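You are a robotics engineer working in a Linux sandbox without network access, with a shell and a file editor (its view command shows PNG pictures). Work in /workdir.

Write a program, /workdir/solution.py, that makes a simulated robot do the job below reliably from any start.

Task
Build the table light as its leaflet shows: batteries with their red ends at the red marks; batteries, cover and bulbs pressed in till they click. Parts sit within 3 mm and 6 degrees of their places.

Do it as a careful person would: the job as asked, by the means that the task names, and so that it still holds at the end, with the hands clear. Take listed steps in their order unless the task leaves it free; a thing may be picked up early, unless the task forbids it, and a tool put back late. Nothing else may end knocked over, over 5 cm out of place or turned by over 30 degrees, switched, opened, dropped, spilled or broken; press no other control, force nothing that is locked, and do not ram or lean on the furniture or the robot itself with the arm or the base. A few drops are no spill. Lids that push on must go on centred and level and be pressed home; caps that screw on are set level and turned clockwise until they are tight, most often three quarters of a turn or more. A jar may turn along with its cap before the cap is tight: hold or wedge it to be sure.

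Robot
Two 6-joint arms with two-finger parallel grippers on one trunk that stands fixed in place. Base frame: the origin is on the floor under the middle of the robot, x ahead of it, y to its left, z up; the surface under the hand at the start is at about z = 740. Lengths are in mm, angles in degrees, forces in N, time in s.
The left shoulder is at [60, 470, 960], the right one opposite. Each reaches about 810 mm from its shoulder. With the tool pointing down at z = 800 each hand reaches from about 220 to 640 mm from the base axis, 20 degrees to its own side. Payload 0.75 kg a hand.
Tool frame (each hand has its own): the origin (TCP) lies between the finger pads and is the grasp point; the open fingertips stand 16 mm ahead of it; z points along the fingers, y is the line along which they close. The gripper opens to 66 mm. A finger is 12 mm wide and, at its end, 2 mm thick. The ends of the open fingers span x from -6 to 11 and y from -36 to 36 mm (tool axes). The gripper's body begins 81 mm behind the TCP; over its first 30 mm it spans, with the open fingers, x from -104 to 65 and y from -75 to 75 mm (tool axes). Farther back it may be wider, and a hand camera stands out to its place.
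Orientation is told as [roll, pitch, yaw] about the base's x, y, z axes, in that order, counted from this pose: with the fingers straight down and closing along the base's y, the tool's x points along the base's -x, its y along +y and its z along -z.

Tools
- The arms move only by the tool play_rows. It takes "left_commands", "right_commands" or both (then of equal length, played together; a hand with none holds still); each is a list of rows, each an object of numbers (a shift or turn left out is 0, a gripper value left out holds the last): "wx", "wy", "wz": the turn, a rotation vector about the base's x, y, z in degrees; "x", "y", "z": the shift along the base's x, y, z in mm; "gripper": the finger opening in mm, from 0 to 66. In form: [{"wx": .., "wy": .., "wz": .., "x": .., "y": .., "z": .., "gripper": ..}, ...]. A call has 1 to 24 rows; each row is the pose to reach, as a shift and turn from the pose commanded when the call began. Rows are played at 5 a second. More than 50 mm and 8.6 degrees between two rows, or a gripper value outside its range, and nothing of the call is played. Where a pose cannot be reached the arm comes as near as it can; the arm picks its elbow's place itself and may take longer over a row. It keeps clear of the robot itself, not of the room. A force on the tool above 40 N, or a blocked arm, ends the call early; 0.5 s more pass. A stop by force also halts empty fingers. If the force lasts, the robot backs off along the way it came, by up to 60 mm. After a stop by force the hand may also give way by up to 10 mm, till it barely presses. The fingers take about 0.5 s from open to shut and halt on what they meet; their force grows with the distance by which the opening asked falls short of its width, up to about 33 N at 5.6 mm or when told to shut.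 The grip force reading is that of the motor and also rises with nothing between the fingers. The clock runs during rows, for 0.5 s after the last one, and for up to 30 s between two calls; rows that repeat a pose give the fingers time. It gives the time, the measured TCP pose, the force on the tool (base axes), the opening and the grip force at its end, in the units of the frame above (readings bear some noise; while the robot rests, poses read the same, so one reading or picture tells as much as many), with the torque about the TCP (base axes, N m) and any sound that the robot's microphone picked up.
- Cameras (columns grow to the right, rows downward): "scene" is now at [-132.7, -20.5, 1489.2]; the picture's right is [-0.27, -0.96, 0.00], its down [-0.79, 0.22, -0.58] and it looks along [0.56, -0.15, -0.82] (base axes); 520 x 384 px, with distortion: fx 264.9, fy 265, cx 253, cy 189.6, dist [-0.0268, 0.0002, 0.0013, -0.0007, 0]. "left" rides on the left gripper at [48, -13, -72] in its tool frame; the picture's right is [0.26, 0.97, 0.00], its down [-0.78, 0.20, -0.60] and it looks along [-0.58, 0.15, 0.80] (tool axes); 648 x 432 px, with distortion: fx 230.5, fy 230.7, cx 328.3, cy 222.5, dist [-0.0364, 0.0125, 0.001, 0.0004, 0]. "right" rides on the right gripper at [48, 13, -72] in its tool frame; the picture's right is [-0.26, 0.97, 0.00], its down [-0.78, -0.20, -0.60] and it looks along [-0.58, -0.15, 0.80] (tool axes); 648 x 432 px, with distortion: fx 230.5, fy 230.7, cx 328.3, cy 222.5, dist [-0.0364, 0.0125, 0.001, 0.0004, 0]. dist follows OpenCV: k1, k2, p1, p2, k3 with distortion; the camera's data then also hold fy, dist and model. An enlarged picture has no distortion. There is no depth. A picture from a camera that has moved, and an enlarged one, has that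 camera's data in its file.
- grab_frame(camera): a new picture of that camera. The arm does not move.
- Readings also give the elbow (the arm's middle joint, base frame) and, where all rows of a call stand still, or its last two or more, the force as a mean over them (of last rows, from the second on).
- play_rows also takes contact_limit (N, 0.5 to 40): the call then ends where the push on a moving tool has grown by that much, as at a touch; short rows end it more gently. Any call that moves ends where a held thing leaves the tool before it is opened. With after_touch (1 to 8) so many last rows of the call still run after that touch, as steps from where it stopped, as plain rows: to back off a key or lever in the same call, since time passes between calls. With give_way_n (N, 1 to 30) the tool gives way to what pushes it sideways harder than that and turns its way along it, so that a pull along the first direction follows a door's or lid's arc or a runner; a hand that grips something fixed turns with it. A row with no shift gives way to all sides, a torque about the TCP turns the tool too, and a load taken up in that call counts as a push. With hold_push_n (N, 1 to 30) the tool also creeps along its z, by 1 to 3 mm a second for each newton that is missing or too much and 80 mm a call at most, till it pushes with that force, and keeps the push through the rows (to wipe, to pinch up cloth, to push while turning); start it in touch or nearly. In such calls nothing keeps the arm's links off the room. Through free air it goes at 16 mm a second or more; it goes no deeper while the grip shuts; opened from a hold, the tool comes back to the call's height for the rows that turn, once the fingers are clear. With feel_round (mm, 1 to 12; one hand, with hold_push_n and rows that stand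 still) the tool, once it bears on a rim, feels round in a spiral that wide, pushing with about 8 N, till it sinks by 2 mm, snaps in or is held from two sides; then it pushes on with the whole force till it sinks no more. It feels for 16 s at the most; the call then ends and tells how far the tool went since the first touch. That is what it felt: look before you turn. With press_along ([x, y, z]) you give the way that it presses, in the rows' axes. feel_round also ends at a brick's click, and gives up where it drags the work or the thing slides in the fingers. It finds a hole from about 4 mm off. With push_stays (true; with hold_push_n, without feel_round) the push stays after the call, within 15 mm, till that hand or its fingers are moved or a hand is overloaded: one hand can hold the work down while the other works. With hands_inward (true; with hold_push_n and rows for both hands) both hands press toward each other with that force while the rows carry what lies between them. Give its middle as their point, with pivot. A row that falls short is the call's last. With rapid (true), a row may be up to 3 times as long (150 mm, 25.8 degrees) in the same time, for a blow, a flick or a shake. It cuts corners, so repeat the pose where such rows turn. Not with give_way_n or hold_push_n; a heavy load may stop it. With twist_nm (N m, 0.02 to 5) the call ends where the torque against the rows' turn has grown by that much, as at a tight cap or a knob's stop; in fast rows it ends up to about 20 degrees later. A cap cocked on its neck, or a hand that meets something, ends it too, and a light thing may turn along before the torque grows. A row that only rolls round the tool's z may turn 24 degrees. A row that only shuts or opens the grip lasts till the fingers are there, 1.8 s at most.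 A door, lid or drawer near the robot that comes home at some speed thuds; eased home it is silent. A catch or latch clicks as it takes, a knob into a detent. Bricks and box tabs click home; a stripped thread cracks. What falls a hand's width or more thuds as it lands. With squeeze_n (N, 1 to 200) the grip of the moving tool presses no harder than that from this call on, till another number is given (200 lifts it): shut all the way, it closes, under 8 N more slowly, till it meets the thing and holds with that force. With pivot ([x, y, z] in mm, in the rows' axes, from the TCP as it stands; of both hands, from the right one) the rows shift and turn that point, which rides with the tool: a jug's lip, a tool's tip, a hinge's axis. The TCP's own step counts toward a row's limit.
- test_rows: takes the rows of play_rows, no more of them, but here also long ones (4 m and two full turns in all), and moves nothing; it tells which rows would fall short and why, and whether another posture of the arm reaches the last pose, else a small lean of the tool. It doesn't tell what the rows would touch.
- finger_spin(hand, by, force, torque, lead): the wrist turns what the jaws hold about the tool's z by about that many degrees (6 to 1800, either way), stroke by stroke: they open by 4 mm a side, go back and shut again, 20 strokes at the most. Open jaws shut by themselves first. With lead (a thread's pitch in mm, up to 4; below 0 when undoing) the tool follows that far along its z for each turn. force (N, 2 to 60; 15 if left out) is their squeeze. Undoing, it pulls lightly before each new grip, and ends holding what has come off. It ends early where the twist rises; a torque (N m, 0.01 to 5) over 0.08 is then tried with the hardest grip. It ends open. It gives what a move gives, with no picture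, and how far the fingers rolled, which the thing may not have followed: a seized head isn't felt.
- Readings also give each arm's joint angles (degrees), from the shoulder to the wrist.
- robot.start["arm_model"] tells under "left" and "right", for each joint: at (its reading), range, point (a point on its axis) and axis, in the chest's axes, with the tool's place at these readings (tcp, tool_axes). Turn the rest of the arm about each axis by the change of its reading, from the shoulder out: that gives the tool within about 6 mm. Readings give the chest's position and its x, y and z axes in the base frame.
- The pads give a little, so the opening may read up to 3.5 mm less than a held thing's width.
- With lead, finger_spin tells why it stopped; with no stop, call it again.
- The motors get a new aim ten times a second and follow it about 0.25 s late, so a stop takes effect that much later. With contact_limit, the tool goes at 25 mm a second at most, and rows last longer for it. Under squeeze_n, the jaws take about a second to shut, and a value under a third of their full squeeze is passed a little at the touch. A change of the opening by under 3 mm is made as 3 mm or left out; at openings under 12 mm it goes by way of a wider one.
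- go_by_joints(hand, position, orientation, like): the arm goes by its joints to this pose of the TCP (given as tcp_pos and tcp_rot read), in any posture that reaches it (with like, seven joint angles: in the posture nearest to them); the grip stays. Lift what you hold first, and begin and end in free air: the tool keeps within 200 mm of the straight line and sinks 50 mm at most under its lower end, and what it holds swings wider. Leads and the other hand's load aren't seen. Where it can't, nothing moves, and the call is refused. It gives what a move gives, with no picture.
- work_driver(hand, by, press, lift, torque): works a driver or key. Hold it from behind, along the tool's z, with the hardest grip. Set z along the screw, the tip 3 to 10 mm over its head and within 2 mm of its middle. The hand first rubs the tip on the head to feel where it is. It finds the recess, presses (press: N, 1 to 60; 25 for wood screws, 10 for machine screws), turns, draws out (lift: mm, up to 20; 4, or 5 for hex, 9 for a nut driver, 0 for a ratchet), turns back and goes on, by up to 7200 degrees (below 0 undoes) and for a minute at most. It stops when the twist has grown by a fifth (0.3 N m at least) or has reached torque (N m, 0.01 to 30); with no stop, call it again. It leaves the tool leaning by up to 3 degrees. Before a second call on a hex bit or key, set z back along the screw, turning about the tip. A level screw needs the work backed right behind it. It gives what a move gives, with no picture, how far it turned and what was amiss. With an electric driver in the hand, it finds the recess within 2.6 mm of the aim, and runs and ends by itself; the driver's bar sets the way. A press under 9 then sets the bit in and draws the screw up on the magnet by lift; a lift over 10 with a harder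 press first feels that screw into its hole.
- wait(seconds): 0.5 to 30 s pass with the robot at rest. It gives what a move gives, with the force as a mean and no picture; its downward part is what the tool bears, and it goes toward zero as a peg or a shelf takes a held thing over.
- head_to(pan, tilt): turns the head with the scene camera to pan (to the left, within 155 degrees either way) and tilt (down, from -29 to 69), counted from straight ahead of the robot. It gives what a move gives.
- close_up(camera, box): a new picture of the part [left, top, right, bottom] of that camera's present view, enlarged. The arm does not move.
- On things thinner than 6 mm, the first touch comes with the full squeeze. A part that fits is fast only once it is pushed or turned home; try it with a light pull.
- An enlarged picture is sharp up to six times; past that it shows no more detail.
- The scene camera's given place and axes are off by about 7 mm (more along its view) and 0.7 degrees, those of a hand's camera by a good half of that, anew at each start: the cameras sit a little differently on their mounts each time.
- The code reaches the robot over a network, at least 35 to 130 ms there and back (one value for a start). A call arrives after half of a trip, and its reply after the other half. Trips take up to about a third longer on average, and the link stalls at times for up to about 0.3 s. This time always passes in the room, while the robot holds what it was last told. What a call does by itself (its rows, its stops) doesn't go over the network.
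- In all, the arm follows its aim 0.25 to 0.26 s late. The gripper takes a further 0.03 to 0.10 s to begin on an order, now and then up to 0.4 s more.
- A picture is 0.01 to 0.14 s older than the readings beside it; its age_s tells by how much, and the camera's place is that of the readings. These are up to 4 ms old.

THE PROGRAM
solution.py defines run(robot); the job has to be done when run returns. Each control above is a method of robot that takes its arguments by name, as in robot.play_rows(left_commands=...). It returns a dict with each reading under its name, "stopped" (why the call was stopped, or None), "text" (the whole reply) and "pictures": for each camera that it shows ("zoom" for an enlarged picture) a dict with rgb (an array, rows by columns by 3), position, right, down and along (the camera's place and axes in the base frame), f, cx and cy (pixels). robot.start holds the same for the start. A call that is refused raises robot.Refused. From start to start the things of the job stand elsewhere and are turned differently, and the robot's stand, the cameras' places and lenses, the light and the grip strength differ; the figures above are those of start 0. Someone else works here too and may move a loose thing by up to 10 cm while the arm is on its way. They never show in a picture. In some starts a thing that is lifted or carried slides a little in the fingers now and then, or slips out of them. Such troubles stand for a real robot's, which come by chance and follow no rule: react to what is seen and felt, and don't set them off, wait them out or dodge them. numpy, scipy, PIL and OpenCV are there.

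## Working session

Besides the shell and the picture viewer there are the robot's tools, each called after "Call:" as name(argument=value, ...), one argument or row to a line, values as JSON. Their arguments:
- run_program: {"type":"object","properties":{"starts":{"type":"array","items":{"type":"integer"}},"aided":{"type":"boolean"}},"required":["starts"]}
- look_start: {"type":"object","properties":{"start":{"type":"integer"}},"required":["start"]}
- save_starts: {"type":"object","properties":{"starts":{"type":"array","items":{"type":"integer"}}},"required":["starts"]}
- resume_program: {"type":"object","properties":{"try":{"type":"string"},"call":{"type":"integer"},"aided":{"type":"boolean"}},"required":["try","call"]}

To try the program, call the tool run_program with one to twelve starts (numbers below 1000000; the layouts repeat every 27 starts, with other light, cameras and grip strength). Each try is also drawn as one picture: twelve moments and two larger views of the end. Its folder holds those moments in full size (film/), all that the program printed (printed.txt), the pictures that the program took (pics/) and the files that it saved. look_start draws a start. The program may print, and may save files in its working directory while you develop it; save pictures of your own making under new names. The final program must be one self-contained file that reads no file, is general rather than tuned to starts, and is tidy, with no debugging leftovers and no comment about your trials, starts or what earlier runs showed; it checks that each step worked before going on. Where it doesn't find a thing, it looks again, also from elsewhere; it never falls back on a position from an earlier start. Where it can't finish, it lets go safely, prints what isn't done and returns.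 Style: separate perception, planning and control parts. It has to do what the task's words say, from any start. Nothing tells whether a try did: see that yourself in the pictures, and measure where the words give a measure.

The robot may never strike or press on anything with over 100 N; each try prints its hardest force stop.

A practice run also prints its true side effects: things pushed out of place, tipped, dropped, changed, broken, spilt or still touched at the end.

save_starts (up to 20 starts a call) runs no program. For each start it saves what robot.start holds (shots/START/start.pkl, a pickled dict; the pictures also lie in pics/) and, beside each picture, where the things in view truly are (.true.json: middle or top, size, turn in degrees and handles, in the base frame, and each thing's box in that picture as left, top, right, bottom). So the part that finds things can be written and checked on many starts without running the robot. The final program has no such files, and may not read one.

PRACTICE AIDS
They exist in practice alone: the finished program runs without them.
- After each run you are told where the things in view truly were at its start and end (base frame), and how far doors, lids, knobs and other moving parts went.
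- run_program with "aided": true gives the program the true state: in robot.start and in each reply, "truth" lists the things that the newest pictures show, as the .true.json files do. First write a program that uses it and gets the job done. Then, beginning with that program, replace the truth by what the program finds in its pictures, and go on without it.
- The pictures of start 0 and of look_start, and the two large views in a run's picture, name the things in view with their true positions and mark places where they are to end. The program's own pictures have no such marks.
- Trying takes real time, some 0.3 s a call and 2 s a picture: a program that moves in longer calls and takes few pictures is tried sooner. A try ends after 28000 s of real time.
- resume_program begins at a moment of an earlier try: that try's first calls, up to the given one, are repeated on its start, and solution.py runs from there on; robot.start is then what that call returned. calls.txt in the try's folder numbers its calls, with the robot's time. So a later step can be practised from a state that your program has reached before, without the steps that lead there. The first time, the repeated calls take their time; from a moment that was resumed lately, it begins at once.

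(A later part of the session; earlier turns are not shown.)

```bash
cd /workdir; cat src/k_plan.py
```

```text
# ======================================================================================
# Planning, part 2: how to hold a part, and with which arm to move it
# ======================================================================================

HOVER = 45.0
PICK_GAPS = {6.0: 0.0, 3.0: 0.4, 1.5: 1.4}  # room beside each pad, and what it costs
PUT_GAPS = {7.0: 0.0, 3.0: 0.3}
RELAY_COST = 2.5
FULL_SQUEEZE = 200.0


class Grip:
    """A way to hold a part: the tool's pose T in its frame, and the width between the pads."""

    def __init__(self, T, width, squeeze, cost):
        self.T, self.width, self.squeeze, self.cost = T, width, squeeze, cost


def grips_across(width, spot, depth, squeeze, costs):
    """Grips along the part's y, one for each tilt; at a tilt above 0 the camera is low. The pads
    meet the spot depth mm ahead of the TCP, a thin part that lies with their lower corner."""
    grips = []
    for tilt, cost in costs.items():
        R = about(1, -tilt) @ TOOL_DOWN
        corner = 2.6 * np.sign(tilt) * np.cos(np.radians(tilt)) * (abs(tilt) > 35 and width < 20)
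        grips.append(Grip(pose(R, spot - R @ (PAD_X - corner, 0, depth)), width, squeeze, cost))
    return grips


def grips_endwise(length, depth, squeeze, cost):
    turns = [np.array([[0, 0, 1], [side, 0, 0], [0, side, 0]]) for side in (-1, 1)]
    return [Grip(pose(R, length / 2 * UP - R @ (PAD_X, 0, depth)), length, squeeze, cost) for R in turns]


def either_way(costs, extra=0.0):
    return {side * tilt: cost + extra * (side < 0) for tilt, cost in costs.items() for side in (1, -1)}


def grips_for(thing):
    if thing.name == "stem":
        dish = thing.shape.length - 16.5
        return (grips_across(39.0, dish * UP, 8.0, FULL_SQUEEZE, {
                    5: 0.4, 15: 0.1, 25: 0, 35: 0.1, 43: 0.3, 50: 0.4, 57: 0.5, 65: 0.8, 75: 1.1, 90: 1.2,
                    -15: 1.0, -55: 1.2, -65: 1.2, -75: 1.3, -90: 1.3})
                + grips_across(14.8, (PEG + dish) / 2 * UP, 10.0, FULL_SQUEEZE,
                               either_way({75: 1.3, 90: 1.2, 105: 1.2, 120: 1.3, 135: 1.5})))
    if thing.name == "bulb":
        return (grips_across(15.0, 24.5 * UP, 11.2, FULL_SQUEEZE, {
                    10: 0, 30: 0, 45: 0.2, 55: 0, 62: 0.05, 70: 0.2, 80: 0.5, 90: 0.9, -45: 0.7, -60: 0.6,
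                    -70: 0.7, -80: 0.9, -90: 0.9, **either_way({105: 1, 120: 1, 135: 1.2})})
                + grips_endwise(BULB.length, 12.5, 12, 1.0))
    if thing.name == "battery":
        return (grips_across(14.0, 24.5 * UP, 11.2, FULL_SQUEEZE,
                             either_way({90 + lean: (lean / 45) ** 2 for lean in range(-50, 51, 10)}))
                + grips_endwise(BATTERY_WITH_NUB, 12.0, 20, 0.5))
    if thing.name == "cover":
        return grips_across(29.0, 13 * UP, 9.0, FULL_SQUEEZE, {tilt: (tilt / 45) ** 2 for tilt in range(-45, 46, 9)})
    if thing.name == "base":
        width, height = (29.0, 41) if thing.shape is COVERED_BASE else (21.9, 37)
        return [grip for x in (0, -49, 49) for grip in grips_across(
            width, np.array([x, HOLDER_Y, height]), 13.0, FULL_SQUEEZE,
            {tilt: (tilt / 60) ** 2 + abs(x) / 40 for tilt in range(-50, 51, 10)})]
    return grips_across(37.5, 28 * UP, 9.0, 12, {
        0: 0.1, 10: 0, 20: 0, 30: 0.15, 40: 0.4, 50: 0.7, 65: 1.2, 80: 1.6, -12: 0.4, -25: 0.7, -40: 1.0})


def spins(shape, step):
    """The turns about its z that leave a part looking the same."""
    return pose(about(2, np.arange(0, 360, step if isinstance(shape, Turned) else 180)))


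def levelled(shape, T):
    """The pose of a part that looks as it does at T, with its y level if it is round."""
    if not isinstance(shape, Turned):
        return T
    return on_axis(T[:3, 3], T[:3, 2]) @ pose(about(2, np.degrees(np.arctan2(T[1, 2], T[0, 2]))))


def lying(shape):
    """The pose in which a round part lies on the plane z = 0, its middle over the origin."""
    z, r = np.array([spot for profile, _ in shape.pieces for spot in profile], float).T
    rise = np.radians(np.arange(0, 25, 0.25))[:, None]
    heights = (r * np.cos(rise) - (z - shape.length / 2) * np.sin(rise)).max(axis=1)
    axis = np.array([np.cos(rise[heights.argmin(), 0]), 0, np.sin(rise[heights.argmin(), 0])])
    return on_axis(heights.min() * UP - shape.length / 2 * axis, axis)


def strain(q):
    """What it costs to work in a posture: near its limits an arm is hard to set finely."""
    room = np.minimum(q - JOINT_LOW, JOINT_HIGH - q)
    cost = np.exp(-np.maximum(room, 0) / 7).sum(axis=-1) + 0.25 * (q[..., 3] / 90) ** 2
    return np.where(room.min(axis=-1) > 2, cost, np.inf)


def way_in(T):
    """The way up from tool poses that keeps a part midway between the fingers."""
    across = T[..., :3, 1]
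    return unit(UP - across * across[..., 2:])


def pose_costs(arm, tools, openings, things=None, hover=HOVER, leeway=0.0):
    """What it costs to come down to each tool pose from hover mm above. The room counts only
    where things are given, and is taken as larger by the leeway."""
    costs = np.full(tools.shape[:-2], np.inf)
    level = (np.abs(tools[..., 2, 1]) < 0.55) & (tools[..., 2, 2] < 0.05)
    tools, openings = tools[level], np.broadcast_to(openings, level.shape)[level]
    low, high = (arm.posture_for(shifted(tools, height * way_in(tools))) for height in (0, hover))
    cost = 2 * tools[:, 2, 1] ** 2 + (strain(low) + strain(high)) / 2
    cost[np.abs(high - low).max(axis=1) > 14 + hover / 4] = np.inf
    for miss in arm.misses:
        cost += np.exp(-(((tools - miss)[:, :3] / (0.5, 0.5, 0.5, 25)) ** 2).sum(axis=(1, 2)))
    for share in (0, 0.25, 0.55, 1) if things else ():
        left = np.flatnonzero(np.isfinite(cost))
        if len(left):
            room = arm_gaps(arm, low[left] + share * (high - low)[left], openings[left], things)
            cost[left] += crowding(room + leeway, things) / (1 + 6 * share)
    costs[level] = cost
    return costs


class Reach:
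    """For each grip of a part at the pose T: an arm's best tool pose there, the opening, and the
    cost. Gaps tell what each room beside the pads costs."""

    def __init__(self, arm, shape, T, grips, gaps, things, hover=HOVER, leeway=0.0):
        tools = levelled(shape, T) @ spins(shape, 10) @ np.array([grip.T for grip in grips])[:, None]
        self.costs, self.openings = np.full(len(grips), np.inf), np.zeros(len(grips))
        self.tools = tools[:, 0].copy()
        things = [*things, Thing("itself", shape, T, berth=-0.5, care=0.0)]
        for gap, extra in gaps.items():
            openings = np.minimum(np.array([grip.width for grip in grips]) + 2 * gap, FULL_OPENING)
            asked = np.flatnonzero(self.costs > extra + 0.4)
            costs = pose_costs(arm, tools[asked], openings[asked, None], things, hover, leeway) + extra
            for i, cost in zip(asked, costs):
                if cost.min() < self.costs[i]:
                    self.costs[i], self.tools[i], self.openings[i] = cost.min(), tools[i, cost.argmin()], openings[i]


class Spot:
    """Where to put a part: a pose, the thing whose sight guides it there, if any, and the heights
    as for a seat."""

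    def __init__(self, T, guide=None, entry=0.0, clear=0.0, seat=None):
        self.guide, self.entry, self.clear, self.seat = guide, entry, clear, seat
        self.local, self.hover = inv(guide.T) @ T if guide else T, clear + 28.0
        self.clicks, self.tolerance = (seat.clicks, seat.tolerance) if seat else (False, 0.5)

    @property
    def T(self):
        return self.guide.T @ self.local if self.guide else self.local


class Move:
    """A part's way to a spot: the arm, its grip, and the tool's pose and opening at the pick.
    Onward tells what each grip in each arm would cost from there on."""

    def __init__(self, cost, arm, part, grip, tool, opening, spot, onward):
        self.cost, self.arm, self.part, self.spot, self.onward = cost, arm, part, spot, onward
        self.grip, self.tool, self.opening = grip, tool, opening


class Planner:
    """Chooses arms, grips and spots."""

    def __init__(self, arms, bench):
        self.arms, self.bench, self.base_weighed = list(arms), bench, None

    def spot_of(self, seat):
        guide = seat.on.part if seat.on else self.bench.base
        return Spot(self.bench.base.T @ seat.T, guide, seat.entry, seat.clear, seat)

    def picks(self, arm, part, leeway=0.0):
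        return Reach(arm, part.shape, part.T, grips_for(part), PICK_GAPS, self.bench.obstacles(but=part),
                     leeway=leeway)

    def puts(self, arm, part, spot, grips=None, leeway=0.0):
        return Reach(arm, part.shape, spot.T, grips or grips_for(part), PUT_GAPS,
                     self.bench.obstacles(but=part), spot.hover, leeway)

    def put_pose(self, arm, part, spot, grip):
        """The tool's pose and its opening for putting a held part on the spot, or None."""
        for leeway in (0, 2, 4):
            reach = self.puts(arm, part, spot, [grip], leeway)
            if np.isfinite(reach.costs[0]):
                return reach.tools[0], reach.openings[0]
        return None

    def seat_for(self, arm, part, grip):
        """The spot of the next seat to try a held part in, or None if this grip reaches none.
        The seat that is hardest for other grips is taken first."""
        spots = [self.spot_of(seat) for seat in self.bench.seats_for(part)]
        spots = [spot for spot in spots if self.puts(arm, part, spot, [grip], 1.0).costs[0] < 1.5 * RELAY_COST]
        return max(spots, key=lambda spot: np.minimum(self.puts(arm, part, spot).costs, 4).sum(), default=None)

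    def rest_for(self, arm, part, grip, but):
        """The nearest other spot where a held part can wait, or None."""
        rests = [rest for rest in self.resting_spots(part) if np.linalg.norm(rest.T - but.T) > 30]
        holds = spins(part.shape, 30) @ grip.T
        rests.sort(key=lambda rest: pose_costs(arm, rest.T @ holds, 0.0).min() - (rest.guide is not None)
                   + np.linalg.norm(rest.T[:3, 3] - part.centre) / 300)
        return next((rest for rest in rests[:25] if self.put_pose(arm, part, rest, grip) is not None), None)

    def _move(self, part, picks, onward, spot):
        """The cheapest move, from each arm's picks and what each grip in each arm costs further on."""
        grips = grips_for(part)
        costs = np.array([pick.costs for pick in picks]) + onward + [grip.cost for grip in grips]
        a, g = np.unravel_index(costs.argmin(), costs.shape)
        return Move(costs[a, g], self.arms[a], part, grips[g], picks[a].tools[g], picks[a].openings[g], spot,
                    onward)

    def revised(self, move):
        """The move, suited to where its part is now seen; it keeps its grip if it can."""
        for leeway in (0.0, 2.5):
            picks = [self.picks(arm, move.part, leeway) for arm in self.arms]
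            for pick in picks:
                pick.costs += 0.02 * np.minimum([np.linalg.norm(twist_between(move.tool, T)) for T in pick.tools], 50)
            better = self._move(move.part, picks, move.onward, move.spot)
            if np.isfinite(better.cost):
                return better
        return None

    def look_posture(self, move, failed=()):
        """A posture near the pick from which the part shows well, unlike those that have failed."""
        arm, part, things = move.arm, move.part, self.bench.obstacles()
        hover = shifted(move.tool, HOVER * way_in(move.tool))
        tools = np.array([hover] + [shifted(move.tool @ pose(p=(-x, 0, -z)), up * UP)
                                    for x in (-12, 8, 28) for z in (25, 45, 70) for up in (10, 35)])
        q = arm.posture_for(tools)
        room = arm_gaps(arm, q, FULL_OPENING, things).min(axis=1)
        others = self.bench.sight_blockers(but=part)
        shown = np.array([len(visible_edges(arm.view_from(T), part.shape, part.T, others)) for T in tools])
        score = shown / max(shown.max(), 1) - np.linalg.norm(tools[:, :3, 3] - hover[:3, 3], axis=1) / 250
        score -= np.maximum(8 - room, 0) / 5 + np.maximum(3 - joint_room(q), 0)
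        score -= sum(np.exp(-np.abs(q - other).max(axis=1) / 10) for other in failed)
        return q[score.argmax()]

    def next_move(self, seats, leeway=0.0):
        """The next move toward filling the seats, low ones first; None if there is none. The
        parts are shared out so that all seats together cost least."""
        wanted = [seat.rank for part in self.bench.loose for seat in self.bench.seats_for(part) if seat in seats]
        rank, ends = max(wanted, default=None), {}
        for seat in seats:
            for part in [part for part in self.bench.loose if part.shape is seat.shape][:1]:
                ends[seat] = np.array([self.puts(arm, part, self.spot_of(seat), leeway=leeway).costs
                                       for arm in self.arms])
        later = sum(np.min([np.minimum(ends[seat], 3.5) for seat in ends if seat.rank == other], axis=0)
                    for other in {seat.rank for seat in ends} - {rank})
        ends = {seat: cost + 0.3 * later for seat, cost in ends.items() if seat.rank == rank}
        seats = list(ends)
        parts = [part for part in self.bench.loose if set(self.bench.seats_for(part)) & set(seats)]
        picks = {part: [self.picks(arm, part, leeway) for arm in self.arms] for part in parts}
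        moves = {(part, seat): self._move(part, picks[part], ends[seat], self.spot_of(seat))
                 for part in parts for seat in seats if part.shape is seat.shape}
        costs = np.array([[min(moves[part, seat].cost, 9) if (part, seat) in moves else 99 for seat in seats]
                          for part in parts]).reshape(len(parts), len(seats))
        pairs = [(parts[i], seats[k]) for i, k in zip(*linear_sum_assignment(costs)) if costs[i, k] < 99]
        pairs.sort(key=lambda pair: min(moves[pair].cost, 9) + apply(pair[1].T, pair[0].corners)[:, 2].max() / 6)
        for part, seat in pairs:
            options = [moves[part, seat]]
            if options[0].cost > 1.5 * RELAY_COST:
                options.append(self.relay(part, picks[part], ends[seat]))
            best = min(options, key=lambda move: move.cost)
            if np.isfinite(best.cost):
                return best
        return None

    def resting_spots(self, part):
        """Free places where the part can wait: holes of the racks, and level ground."""
        bench, spots = self.bench, []
        others = [thing for thing in bench.obstacles(but=part) if thing not in (TABLE, bench.mat, bench.tray)]
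        holes, depth = {"stem": (RACK_HOLES, PEG), "bulb": (SMALL_RACK_HOLES, PIN)}.get(part.name, ([], 0))
        for hole in holes:
            hole = apply(bench.tray.T, hole)
            if all(other.distance(hole + [[0, 0, 5], [0, 0, 45]]).min() > 22 for other in others):
                spots.append(Spot(pose(p=hole - depth * UP), bench.tray, depth, depth))
        upright = part.name == "cover" or "shade" in part.name
        front = bench.tray.centre[0] - 165
        places = np.array([(x, y, yaw) for x in np.arange(front + 25, front + 330, 30)
                           for y in np.arange(bench.mat.centre[1] - 90, bench.tray.centre[1] + 160, 30)
                           for yaw in range(0, 1 if "shade" in part.name else 180 if upright else 360, 45)])
        at_rest = np.eye(4) if upright else lying(part.shape)
        corners = apply(at_rest, part.corners)
        lo, hi = corners.min(axis=0) - 12, corners.max(axis=0) + 12
        ground = np.array([(x, y, 0.0) for x in np.linspace(lo[0], hi[0], 8) for y in np.linspace(lo[1], hi[1], 4)])
        points = apply(flat_pose(*places.T), ground)
        floor = bench.floor(points)
        points[..., 2] = floor + 8
        free = (np.ptp(floor, axis=1) == 0) & (floor[:, 0] <= TABLE_Z + MAT_TOP) & (points[..., 0].min(axis=1) > front)
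        free &= gaps(points, np.zeros(len(ground)), others).min(axis=1) > 8
        return spots + [Spot(T) for T in flat_pose(*places[free].T, floor[free, 0]) @ at_rest]

    def relay(self, part, picks, ends):
        """The first move of the cheapest way over one or two resting spots, given what each grip in
        each arm costs at the end. A spot's room is reckoned only once the way leads over it."""
        grips, rests = grips_for(part), self.resting_spots(part)
        own = np.array([grip.cost for grip in grips])
        first = np.array([pick.costs for pick in picks]) + own
        if not (rests and np.isfinite(first).any() and np.isfinite(ends).any()):
            return self._move(part, picks, np.inf, None)
        holds = spins(part.shape, 30) @ np.array([grip.T for grip in grips])[:, None]
        there = np.array([[pose_costs(arm, rest.T @ holds, 0.0).min(axis=1) for arm in self.arms] for rest in rests])
        there, known = there + 0.5, np.zeros(len(rests), bool)
        for attempt in range(60):
            doubt = np.where(known, 0.0, attempt / 30)
            last = (there + own + ends).min(axis=(1, 2)) + RELAY_COST + doubt
            hops = there + last[:, None, None]
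            onward = (there + own + np.minimum(ends, hops.min(axis=0))).reshape(len(rests), -1)
            totals = (there + first).min(axis=(1, 2)) + onward.min(axis=1) + doubt
            i = totals.argmin()
            a, g = np.unravel_index(onward[i].argmin(), ends.shape)
            way = [i] if ends[a, g] <= hops[:, a, g].min() else [i, hops[:, a, g].argmin()]
            if not np.isfinite(totals[i]) or known[way].all():
                return self._move(part, picks, there[i] + onward[i].min() + RELAY_COST, rests[i])
            for k in (k for k in way if not known[k]):
                there[k], known[k] = [self.puts(arm, part, rests[k]).costs for arm in self.arms], True
        return self._move(part, picks, np.inf, None)

    def clearing_move(self, part):
        """A move that takes the part well away from where it is, or None."""
        picks = [self.picks(arm, part) for arm in self.arms]
        rests = [rest for rest in self.resting_spots(part) if np.linalg.norm(rest.T[:2, 3] - part.centre[:2]) > 110]
        rests.sort(key=lambda rest: (rest.guide is None, np.linalg.norm(rest.T[:2, 3] - part.centre[:2])))
        moves = [self._move(part, picks, [self.puts(arm, part, rest).costs for arm in self.arms], rest)
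                 for rest in rests[:5] + rests[5:200:13]]
        return min((move for move in moves if np.isfinite(move.cost)), key=lambda move: move.cost, default=None)

    def in_the_way(self, seats):
        """The loose things that stand near the seats or the parts for them, the nearest first."""
        parts = [part for part in self.bench.loose if any(part.shape is seat.shape for seat in seats)]
        points = np.array([part.centre for part in parts] + [self.spot_of(seat).T[:3, 3] for seat in seats])
        near = {other: np.linalg.norm((points - other.centre)[:, :2], axis=1).min() - other.middle[2]
                for other in self.bench.loose if parts and other not in parts}
        return sorted((other for other in near if near[other] < 70), key=near.get)

    def base_cost(self, places, seats):
        """How hard the seats would be to fill with the base at each of the places."""
        total = np.zeros(len(places))
        for seat in seats:
            grips = [grip for grip in grips_for(seat) if grip.cost < (0.4 if seat.name == "stem" else 0.9)
                     and grip.width < 45 and (seat.name != "bulb" or grip.T[2, 2] > -0.6)]
            local = levelled(seat.shape, seat.T) @ spins(seat.shape, 30) @ np.array([grip.T for grip in grips])[:, None]
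            own = np.repeat([grip.cost for grip in grips], local.shape[1])
            local = local.reshape(-1, 4, 4)
            level = (np.abs(local[:, 2, 1]) < 0.1) & (local[:, 2, 2] < 0)
            tools, costs = places[:, None] @ local[level], [np.full(len(places), 8.0)]
            for arm in self.arms:
                cost = strain(arm.posture_for(shifted(tools, 20 * UP))) + own[level]
                cost[apply(tools, HAND_CORNERS)[..., 0].min(axis=-1) < 190] = np.inf
                nearer = "right" if seat.name == "cover" or "shade" in seat.name else "left"
                relay = RELAY_COST * (arm.hand != nearer) * (1 + (seat.name == "cover"))
                costs.append(np.sort(cost, axis=1)[:, :2].clip(0, 6).mean(axis=1) + relay)
            total += np.min(costs, axis=0)
        return total

    def base_fits(self, places, margin):
        """Whether the base, at each of the places, stays so far from the other things."""
        bench = self.bench
        rim = np.vstack([outline_edges((-125, 125), (-55, 55), z, ANY, 8)[:, :3] for z in (5, 28)])
        things = [bench.tray, bench.mat, bench.leaflet, *bench.loose]
        points = apply(places, rim)
        return ((gaps(points, np.zeros(len(rim)), things).min(axis=1) > margin)
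                & (points[..., 0].min(axis=1) > max(bench.tray.centre[0] - 190, 215)))

    def base_is_settled(self):
        """Whether the base is still about where no drag was found to be of use."""
        return self.base_weighed is not None and np.linalg.norm(twist_between(self.base_weighed, self.bench.base.T)) < 35

    def best_drag(self, least_gain, urgent=()):
        """The arm, its grip and the base's poses for a drag that eases the job, or None. Seats
        that are urgent count threefold."""
        bench, grips = self.bench, grips_for(self.bench.base)
        seats = [seat for seat in bench.seats if seat.part is None] + 2 * list(urgent)
        here = flat_place(bench.base.T)
        middle = (bench.tray.centre[1] + bench.mat.centre[1]) / 2
        places = np.array([(x, y, here[2] + turn) for x in np.arange(330, max(here[0], 450) + 1, 24)
                           for y in middle + np.arange(-100, 101, 20) for turn in range(-90, 91, 15)])
        places = places[self.base_fits(flat_pose(*places.T), 9)]
        effort = np.linalg.norm((places - here) / (200, 200, 45), axis=1)
        costs = self.base_cost(flat_pose(*places.T), seats) + effort
        limit = self.base_cost(bench.base.T[None], seats)[0] - least_gain
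        flipped = pose(about(2, 180.0), (2 * PAD_X, 0, 0))
        grips += [Grip(grip.T @ flipped, grip.width, grip.squeeze, grip.cost) for grip in grips]
        riders = bench.riders
        skins = apply(bench.base.T @ np.array([grip.T for grip in grips]), gripper_skin(grips[0].width + 10))
        room = gaps(skins, np.zeros(skins.shape[1]), [TABLE] + [part for part in riders if part.name != "cover"]).min(axis=1)
        grips = [grip for grip, gap in zip(grips, room) if gap > 1.5]
        holds = np.array([grip.T for grip in grips])
        things = [thing for thing in bench.obstacles(but=bench.base) if thing not in riders]
        snug = next((gap for gap in (4, 0) if self.base_fits(bench.base.T[None], gap)[0]), -3)
        for i in np.argsort(costs)[:150]:
            if costs[i] > limit or not grips:
                break
            for turn_from in (0.0, 0.5):
                share = np.linspace(0, 1, 13)[:, None]
                share = np.c_[share, share, np.clip((share - turn_from) / (1 - turn_from), 0, 1)]
                path = flat_pose(*(here + share * (places[i] - here)).T)
                if not self.base_fits(path[1:], snug).all():
                    continue
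                for arm in self.arms:
                    tools = path[None, ::3] @ holds[:, None]
                    cost = pose_costs(arm, tools, grips[0].width + 10, things)
                    smooth = np.abs(np.diff(arm.posture_for(tools), axis=1)).max(axis=(1, 2)) < 45
                    cost = np.where(smooth, cost.max(axis=1), np.inf) + [grip.cost for grip in grips]
                    if np.isfinite(cost.min()):
                        return arm, grips[cost.argmin()], path
        self.base_weighed = bench.base.T
        return None
```

```bash
cd /workdir; cat src/e_track.py src/i_gauge.py src/j_room.py
```

```text
# ======================================================================================
# Perception, part 1: matching the edges of known shapes to pictures
# ======================================================================================

BLACK_LEVEL = 14.0


class View:
    """An undistorted picture, the pose T of its camera, and what is known to block its sight.
    Source tells which camera took it, how its arm stood, and where it was said to be."""

    def __init__(self, rgb, f, centre, T, blinds=(), source=None):
        self.rgb, self.f, self.centre, self.T = rgb, f, np.array(centre, float), T
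        self.size = np.array(rgb.shape[1::-1])
        self.blinds, self.source = list(blinds), source
        self._blurred = {}

    def blurred(self, stride=1):
        if stride not in self._blurred:
            self._blurred[stride] = cv2.GaussianBlur(self.rgb.astype(np.float32), (0, 0), 0.7 * stride)
        return self._blurred[stride]

    @property
    def eye(self):
        return self.T[:3, 3]

    def project(self, points):
        local = (np.asarray(points, float) - self.eye) @ self.T[:3, :3]
        return self.f * local[..., :2] / np.maximum(local[..., 2:], 1.0) + self.centre

    def depth(self, points):
        return (np.asarray(points, float) - self.eye) @ self.T[:3, 2]

    def scale(self, point):
        """Pixels to a mm at that point."""
        return self.f / np.maximum(self.depth(point), 15.0)

    def ray(self, pixels):
        xy = (np.asarray(pixels, float) - self.centre) / self.f
        return np.concatenate([xy, np.ones_like(xy[..., :1])], axis=-1) @ self.T[:3, :3].T

    def at_height(self, pixels, z):
        ray = self.ray(pixels)
        return self.eye + ray * (z - self.eye[2]) / np.minimum(ray[..., 2:], -1e-3)

    def shows(self, points, border=3):
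        """Whether each point lies in the picture and behind none of the blinds."""
        points = np.atleast_2d(points)
        pixels = self.project(points)
        seen = np.all((pixels > border) & (pixels < self.size - 1 - border), axis=1)
        seen &= self.depth(points) > 15
        local = (points - self.eye) @ self.T[:3, :3]
        for solid in self.blinds:
            seen &= ~solid.hides(local, np.zeros(3), 0.0)
        return seen


def hidden(points, eye, things, swell=0.4):
    """Whether any of the things stands between each point and the eye."""
    out = np.zeros(len(points), bool)
    if len(points):
        way = unit(points - eye)
        for thing in things:
            back = inv(thing.T)
            to_it = thing.centre - eye
            near = np.linalg.norm(np.cross(way, to_it), axis=1) < thing.reach + 1
            if near.any():
                local, local_eye = apply(back, points[near]), apply(back, eye)
                for solid in thing.shape.solids:
                    out[near] |= solid.hides(local, local_eye, swell)
    return out


def edges_from(eye, shape, T, others):
    """The edge samples of a shape at pose T that the others do not hide from the eye."""
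    rows = shape.edges(apply(inv(T), eye))
    rows[:, :9] = (rows[:, :9].reshape(-1, 3) @ T[:3, :3].T).reshape(-1, 9)
    rows[:, :3] += T[:3, 3]
    return rows[~hidden(rows[:, :3], eye, others, -0.2)]


def visible_edges(view, shape, T, others=()):
    rows = edges_from(view.eye, shape, T, others)
    return rows[view.shows(rows[:, :3])] if len(rows) else rows


class Joined:
    """The shape of things that move as one, in the frame of the first."""

    def __init__(self, things):
        self.things = [Thing(thing.name, thing.shape, inv(things[0].T) @ thing.T) for thing in things]
        self.solids = things[0].shape.solids

    def edges(self, eye):
        return np.vstack([edges_from(eye, thing.shape, thing.T, [other for other in self.things if other is not thing])
                          [::1 if thing is self.things[0] else 3] for thing in self.things])


def edge_pixels(view, rows):
    """Each sample's pixel, and its normal in the picture, pointing into the thing."""
    pixels = view.project(rows[:, :3])
    along = unit(view.project(rows[:, :3] + 0.1 * rows[:, 3:6]) - pixels)
    normal = np.c_[-along[:, 1], along[:, 0]]
    out = view.project(rows[:, :3] + 0.1 * rows[:, 6:9]) - pixels
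    return pixels, normal * np.where((normal * out).sum(axis=1, keepdims=True) > 0, -1, 1)


def edge_strength(change, tints):
    """How well changes of log colour (samples x places x 3) agree with the samples' tints."""
    grey = change.mean(axis=-1, keepdims=True)
    size = np.sqrt(0.5 * grey[..., 0] ** 2 + 2.0 * ((change - grey) ** 2).sum(axis=-1))
    signed = np.einsum("nkc,nc->nk", change, tints.astype(np.float32))
    return np.where(tints.any(axis=1)[:, None], signed, size)


def sample(image, pixels):
    pixels = pixels.astype(np.float32)
    return cv2.remap(image, pixels[..., 0], pixels[..., 1], cv2.INTER_LINEAR,
                     borderMode=cv2.BORDER_REPLICATE)


def find_edges(view, rows, span):
    """Seeks each sample's edge within span pixels along its normal.
    Gives the pixels, the normals, the offsets found and their weights (0 for none)."""
    stride = 1 if span <= 7 else 2 if span <= 16 else 4
    span /= stride
    pixels, normal = edge_pixels(view, rows)
    steps = np.arange(-int(span) - 3, int(span) + 4, dtype=np.float32)
    line = pixels[:, None] + stride * steps[None, :, None] * normal[:, None]
    aside = 1.2 * stride * np.c_[-normal[:, 1], normal[:, 0]][:, None]
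    colour = sum(sample(view.blurred(stride), line + k * aside) for k in (-1, 0, 1)) / 3
    change = colour[:, 2:] - colour[:, :-2]
    level = cv2.blur(colour, (5, 1), borderType=cv2.BORDER_REPLICATE)[:, 1:-1] + BLACK_LEVEL
    strength = np.maximum(edge_strength(change / level, rows[:, 9:]), 0.0)
    here = strength[:, 2:-2]
    peak = (here >= strength[:, 1:-3]) & (here > strength[:, 3:-1]) & (here > 0.04)
    merit = peak * here / (here + 0.15)
    best = (merit * np.exp(-0.5 * (steps[3:-3] / (0.9 * span)) ** 2)).argmax(axis=1)
    each, around = np.arange(len(rows)), np.arange(-2, 3)
    near = change[each[:, None], best[:, None] + 2 + around]
    mass = np.maximum(np.einsum("nkc,nc->nk", near, near[:, 2]), 0.0) ** 3 + 1e-6
    offset = steps[3:-3][best] + mass @ around / mass.sum(axis=1)
    return pixels, normal, stride * offset, merit[each, best]


def edge_terms(view, rows, span, centre):
    """How each sample's offset depends on a twist about centre, the offsets, and their weights.
    The edges are sought within span mm, and offsets are told as shares of that."""
    span = max(2.0, span * view.scale(centre))
    pixels, normal, offset, merit = find_edges(view, rows, span)
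    slope = np.c_[normal, -((pixels - view.centre) * normal).sum(axis=1) / view.f]
    slope = slope @ view.T[:3, :3].T * view.scale(rows[:, :3])[:, None] / span
    return np.c_[slope, np.radians(np.cross(rows[:, :3] - centre, slope))], offset / span, merit


class Fit:
    """The outcome of an alignment: the pose T, the information on its twist about centre,
    and what share of how many edge samples were found where they belong."""

    def __init__(self, T, centre, info, share, count):
        self.T, self.centre, self.info, self.share, self.count = T, centre, info, share, count


def align(thing, views, others, doubt, reach, start=None):
    """Moves a thing's edges onto those in the views, from up to reach mm away.
    Doubt is the covariance of its twist about its centre; start is a better first guess."""
    centre, prior = thing.centre, np.linalg.inv(doubt)
    twist = np.zeros(6) if start is None else twist_between(thing.T, start, centre)
    finest = max(0.6, 2.0 / max(view.scale(centre) for view in views))
    rounds = 1 + int(np.ceil(np.log(max(reach / finest, 1.0)) / 0.5))
    info, share, count = np.zeros((6, 6)), 0.0, 0
    for span in [*np.geomspace(max(reach, finest), finest, rounds), finest]:
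        T = twist_pose(twist, centre) @ thing.T
        seen = [(view, visible_edges(view, thing.shape, T, others)) for view in views]
        terms = [edge_terms(view, rows, span, centre + twist[:3]) for view, rows in seen if len(rows)]
        if not terms:
            return Fit(thing.T, centre, np.zeros((6, 6)), 0.0, 0)
        J, offset, merit = (np.concatenate(part) for part in zip(*terms))
        step = np.zeros(6)
        for width in (1.0, 0.6, 0.4, 0.35):
            weight = 2.5 * merit / (1 + ((offset - J @ step) / width) ** 2) ** 2
            info = J.T @ (weight[:, None] * J)
            step = np.linalg.solve(info + prior, J.T @ (weight * offset) - prior @ twist)
        twist = np.r_[twist[:3] + step[:3], rotvec(rot(step[3:]) @ rot(twist[3:]))]
        count = len(offset)
        share = float(np.mean((merit > 0) & (np.abs(offset - J @ step) < 0.65)))
    return Fit(twist_pose(twist, centre) @ thing.T, centre + twist[:3], info, share, count)


def spread(*sizes):
    """The covariance that goes with these standard deviations."""
    return np.diag(np.array(sizes, float) ** 2)


def slide(view, rows, radius, blur, most=150):
    """Tries the edge samples at all shifts within radius pixels, on the picture blurred by so
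    many pixels. Gives the best score (about 0 to 1) and its shift."""
    if len(rows) < 12:
        return 0.0, np.zeros(2)
    rows = rows[::1 + len(rows) // most]
    pixels, normal = edge_pixels(view, rows)
    lo = np.clip(pixels.min(axis=0) - radius - 4 * blur, 0, view.size - 8).astype(int)
    hi = np.clip(pixels.max(axis=0) + radius + 4 * blur, lo + 8, view.size).astype(int)
    shrink = max(1, int(blur / 1.5))
    part = cv2.resize(view.blurred()[lo[1]:hi[1], lo[0]:hi[0]], None, fx=1 / shrink, fy=1 / shrink,
                      interpolation=cv2.INTER_AREA)
    part = cv2.GaussianBlur(np.log(part + BLACK_LEVEL), (0, 0), 0.85 * blur / shrink)
    k = int(np.ceil(radius / blur))
    shifts = np.mgrid[-k:k + 1, -k:k + 1].reshape(2, -1).T * blur
    shifts = shifts[np.linalg.norm(shifts, axis=1) <= radius + 0.5 * blur]
    places = (pixels[:, None] + shifts - lo + 0.5) / shrink - 0.5
    dx, dy = (sample(cv2.Sobel(part, cv2.CV_32F, *order, scale=0.375 * blur / shrink), places)
              for order in ((1, 0), (0, 1)))
    nx, ny = normal.astype(np.float32).T[:, :, None, None]
    across = edge_strength(dx * nx + dy * ny, rows[:, 9:])
    along = np.abs(edge_strength(dy * nx - dx * ny, rows[:, 9:]))
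    strength = np.maximum(across - along, 0.0)
    score = (strength / (strength + 0.12)).mean(axis=0)
    return float(score.max()), shifts[score.argmax()]


def slide_pose(view, thing, T, others, radius, blur):
    """The score and the pose of a thing that is slid across the line of sight by up to radius mm."""
    centre = apply(T, thing.middle)
    scale = view.scale(centre)
    rows = visible_edges(view, thing.shape, T, others)
    score, shift = slide(view, rows, radius * scale, max(1.0, blur * scale))
    swing = np.cross(unit(centre - view.eye), unit(view.ray(view.project(centre) + shift)))
    return score, twist_pose(np.r_[0, 0, 0, np.degrees(swing)], view.eye) @ T


def track(thing, views, others, doubt):
    """Finds a thing near where it is believed to be; the first view gives the rough place."""
    sight = unit(thing.centre - views[0].eye)
    across = np.eye(3) - np.outer(sight, sight)
    radius = 2.5 * np.sqrt(np.linalg.eigvalsh(across @ doubt[:3, :3] @ across)[-1])
    swing = np.radians(2 * np.sqrt(np.linalg.eigvalsh(doubt[3:, 3:])[-1])) * thing.reach
    blur = max(radius / 12, 0.8)
    start = slide_pose(views[0], thing, thing.T, others, radius, blur)[1] if radius > 3 else None
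    return align(thing, views, others, doubt, max(3.0, 2 * blur, min(swing / 2, 9.0)), start)


# ======================================================================================
# Perception, part 6: measuring a known thing from close by
# ======================================================================================

GRIP_PLAY = spread(2.5, 0.5, 2.5, 3, 9, 2)  # how a part may sit between the pads, in the tool's axes


def likeness_of(part, view, bench):
    """How well a part's colours show in the view where it is believed to be; 1 is usual."""
    if part.name not in KINDS:
        return 1.0
    kind = KINDS[part.name]
    stencil = next(stencil for stencil in kind.stencils if stencil.shape is part.shape)
    painting = Painting(view, *bench.swatches(), (bench.tray, bench.base, bench.leaflet))
    for other in bench.parts:
        if other is not part and view.depth(other.centre) < view.depth(part.centre):
            painting.blank(other)
    return stencil.likeness([painting], part.T[None, :3, 3], part.T[None, :3, 2])[0] / kind.usual


def gauge_loose(part, view, bench):
    """Sets a loose part's pose by a close view, and tells whether it is there."""
    others, before = bench.sight_blockers(but=part), part.T
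    fit = track(part, [view], others, spread(4, 4, 2, 6, 6, 6))
    part.T = fit.T
    if part.name in KINDS:
        fit = refit(part, [view], others, spread(2, 2, 1.5, 5, 5, 5))
        part.T = fit.T
    likeness = likeness_of(part, view, bench)
    note('loose', view, [part], others, share=fit.share, n=fit.count, like=likeness)  #D
    shown = fit.share > 0.45 and likeness * fit.share > 0.3 or fit.count > 70 and fit.share > 0.6
    if fit.count > 15 and (shown or part.credit >= FOUND_AGAIN and fit.share > 0.35):
        return True
    part.T = before
    return False


def gauge_held(part, view, tool, others, play=GRIP_PLAY):
    """The fit of a part that is believed to sit between the pads of the tool."""
    pads = apply(tool, (PAD_X, 0, 10))
    J = lever(pads, part.centre) @ block_diag(tool[:3, :3], tool[:3, :3])
    doubt, best = J @ play @ J.T, None
    for swing in (0, -14, 14, -30, 30):
        start = twist_pose(np.r_[0, 0, 0, swing * tool[:3, 1]], pads) @ part.T
        for reach in (3.0, 7.0):
            fit = align(part, [view], others, doubt, reach, start)
            best = fit if best is None or fit.share > best.share + 0.03 else best
            if best.share > 0.78:
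                return best
    return best


def gauge_guide(guide, view, others):
    """The fit of the thing that a part is to go on or into."""
    sway = 1.5 if guide.name == "stem" else 0.6
    doubt = spread(4, 4, 2.5, sway, sway, 2)
    fits = [align(guide, [view], others, 1.5 * doubt, 1.5, rough.T)
            for rough in (align(guide, [view], others, doubt, 4.0), track(guide, [view], others, doubt))]
    return max(fits, key=lambda fit: fit.share * min(fit.count, 40))


def gauge_seated(part, view, bench):
    """The fit of a part that may be in its seat, in a view in which the base has been found."""
    return align(part, [view], bench.sight_blockers(but=part), spread(1.5, 1.5, 1.5, 1, 1, 1), 3.0)


def like(shape, T, near):
    """Of the poses in which a part looks as it does at T, the one closest to near."""
    if isinstance(shape, Turned):
        return pose(rot(turn_between(near[:3, 2], T[:3, 2])) @ near[:3, :3], T[:3, 3])
    return T if T[:3, 0] @ near[:3, 0] > 0 else T @ pose(about(2, 180.0))


# ======================================================================================
# Planning, part 1: the room, and ways through it
# ======================================================================================

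FAR = 40.0
HAND_PAD = 6.0
WRIST_RADIUS = 36.0
TRANSIT_ROOM = 18.0


def block(name, xs, ys, zs, T=np.eye(4), berth=0.0, care=1.0):
    return Thing(name, Blocks([], plain=[(xs, ys, zs)]), T, berth, care)


TABLE = block("table", (-200, 1200), (-1200, 1200), (TABLE_Z - 100, TABLE_Z), berth=-1.5, care=0.3)
TRUNK = block("trunk", (-300, 181), (-620, 620), (700, 858), berth=1.0, care=0.3)


def arm_points(arm, postures, opening, load=None):
    """Points over the hand, its wrist and a load (given in the tool frame) for each posture,
    and how far each point is to stay from things."""
    elbow, wrist, _, T = links(arm.hand, postures + arm.offsets)
    skin = gripper_skin(opening)
    pads = np.r_[np.zeros(2 * len(FINGER_SKIN)), np.full(len(HAND_SKIN), HAND_PAD)]
    if load is not None:
        skin, pads = np.vstack([skin, load]), np.r_[pads, np.zeros(len(load))]
    forearm = wrist[:, None] + np.linspace(0, 0.6, 6)[:, None] * (elbow - wrist)[:, None]
    return np.concatenate([apply(T, skin), forearm], axis=1), np.r_[pads, np.full(6, WRIST_RADIUS)]


def gaps(points, pads, things):
    """For each set of points and each thing, the room between them beyond the thing's berth."""
    room = np.full((len(points), len(things)), FAR)
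    lo, hi = points.min(axis=1) - WRIST_RADIUS, points.max(axis=1) + WRIST_RADIUS
    for k, thing in enumerate(things):
        corners = apply(thing.T, thing.corners)
        near_lo, near_hi = corners.min(axis=0) - FAR - thing.berth, corners.max(axis=0) + FAR + thing.berth
        sets = np.flatnonzero(np.all((hi > near_lo) & (lo < near_hi), axis=1))
        if len(sets):
            part = points[sets]
            i, j = np.nonzero(np.all((part > near_lo) & (part < near_hi), axis=2))
            np.minimum.at(room[:, k], sets[i], thing.distance(part[i, j]) - pads[j] - thing.berth)
    return room


def arm_gaps(arm, postures, opening, things, load=None):
    """The gaps of the hand in each posture. The robot keeps clear of its trunk by its own
    readings, so that gap is also taken as the robot reckons it."""
    room = gaps(*arm_points(arm, postures, opening, load), things)
    if TRUNK in things:
        said = apply(forward(arm.hand, postures), gripper_skin(opening)[..., ::3, :])
        k = things.index(TRUNK)
        room[:, k] = np.minimum(room[:, k], gaps(said, np.full(said.shape[1], 3.0), [TRUNK])[:, 0])
    return room


def crowding(room, things):
    """What it costs to come so near to the things; without bound where one would be touched."""
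    care = np.array([thing.care for thing in things])
    cost = (care * np.exp(-np.maximum(room, 0) / 5.0)).sum(axis=1)
    return np.where(room.min(axis=1) < 0, np.inf, cost)


def in_steps(hand, postures, mm, degrees):
    """The path through the postures, straight in the joints, cut into steps no longer than given."""
    path = [np.asarray(postures[0], float)]
    for a, b in zip(postures, postures[1:]):
        fine = np.linspace(a, b, 41)
        T = forward(hand, fine)
        shift = np.linalg.norm(np.diff(T[:, :3, 3], axis=0), axis=1) / mm
        trace = np.einsum("nij,nij->n", T[1:, :3, :3], T[:-1, :3, :3])
        turn = np.degrees(np.arccos(np.clip((trace - 1) / 2, -1, 1))) / degrees
        swing = np.abs(b - a).max() / 40 / (1.5 * degrees)
        done = np.r_[0, np.cumsum(np.maximum(np.maximum(shift, turn), swing) + 1e-9)]
        marks = np.linspace(0, done[-1], int(np.ceil(done[-1])) + 1)[1:]
        path += [a + (b - a) * share for share in np.interp(marks, done, np.linspace(0, 1, 41))]


def raised(arm, q, height):
    """The posture with the tool so much higher, drawn in if the arm is too short for that."""
    T = arm.tool_at(q)
    inward = unit((SHOULDER[arm.hand] - T[:3, 3]) * [1, 1, 0])
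    for share in (0.0, 0.25, 0.5, -0.3):
        higher = arm.posture_for(shifted(T, height * (UP + share * inward)))
        if joint_room(higher) > -3 and np.abs(higher - q).max() < 20 + 0.25 * height:
            return higher
    return q - [0, height / 9, 0, 0, 0, 0]


def route(arm, goal, things, opening, load=None):
    """Postures that lead from the arm's to the goal, and the least room along them."""
    def room_along(postures):
        path = in_steps(arm.hand, postures, 12, 4)
        return arm_gaps(arm, path, opening, things, load).min(axis=1), path

    start, best = arm.q, (-np.inf, None)
    ends = arm_gaps(arm, np.array([start, goal]), opening, things, load).min(axis=1)
    lifts = [(0, 0), (0, 50), (50, 0), (50, 50), (50, 110), (110, 50), (110, 110), (180, 180)]
    ways = [[start, raised(arm, start, a), raised(arm, goal, b), goal] for a, b in lifts]
    ways.append([start, raised(arm, start, 130), READY, raised(arm, goal, 130), goal])
    for way in ways:
        way = [q for i, q in enumerate(way) if i == 0 or np.abs(q - way[i - 1]).max() > 0.05]
        if len(way) < 2:
            return [goal], ends.min()
        room, path = room_along(way)
        gone = np.r_[0, np.cumsum(np.linalg.norm(np.diff(forward(arm.hand, path)[:, :3, 3], axis=0), axis=1))]
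        wanted = np.minimum(ends[0] + 0.12 * gone, ends[1] + 0.12 * (gone[-1] - gone)) - 2
        spare = (room - np.minimum(wanted, TRANSIT_ROOM)).min()
        if spare > best[0]:
            best = (spare, way[1:], room.min())
        if spare >= 0:
            break
    return best[1:]


def viewpoints(arm, target, distance, lean):
    """Postures from which the hand's camera sees the target from above, leaning by up to so much."""
    sight = unit([-0.2, -0.05 * SIDE[arm.hand], 1.0])
    R = np.array([rot(tilt * about(2, around)[0]) @ about(2, roll) @ TOOL_DOWN
                  for tilt in np.linspace(0, lean, 3) for around in range(0, 360, 45 if tilt else 360)
                  for roll in range(0, 360, 24)])
    q = arm.posture_for(pose(R, target - R @ (arm.mount[:3, 3] + distance * sight)))
    return q[joint_room(q) > 6]


def in_sight(arm, postures, points, opening):
    """For each posture, which of the points the hand's camera sees past its fingers."""
    local = apply(inv(arm.tool_at(postures) @ arm.mount), points)
    slopes = local[..., :2] / np.maximum(local[..., 2:], 1.0)
    seen = (np.abs(slopes[..., 0]) < 0.95) & (slopes[..., 1] > -0.93) & (slopes[..., 1] < 0.4)
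    for blind in finger_blinds(arm.mount, opening):
        seen[seen] = ~blind.hides(local[seen], np.zeros(3), 0.0)
    return seen
```

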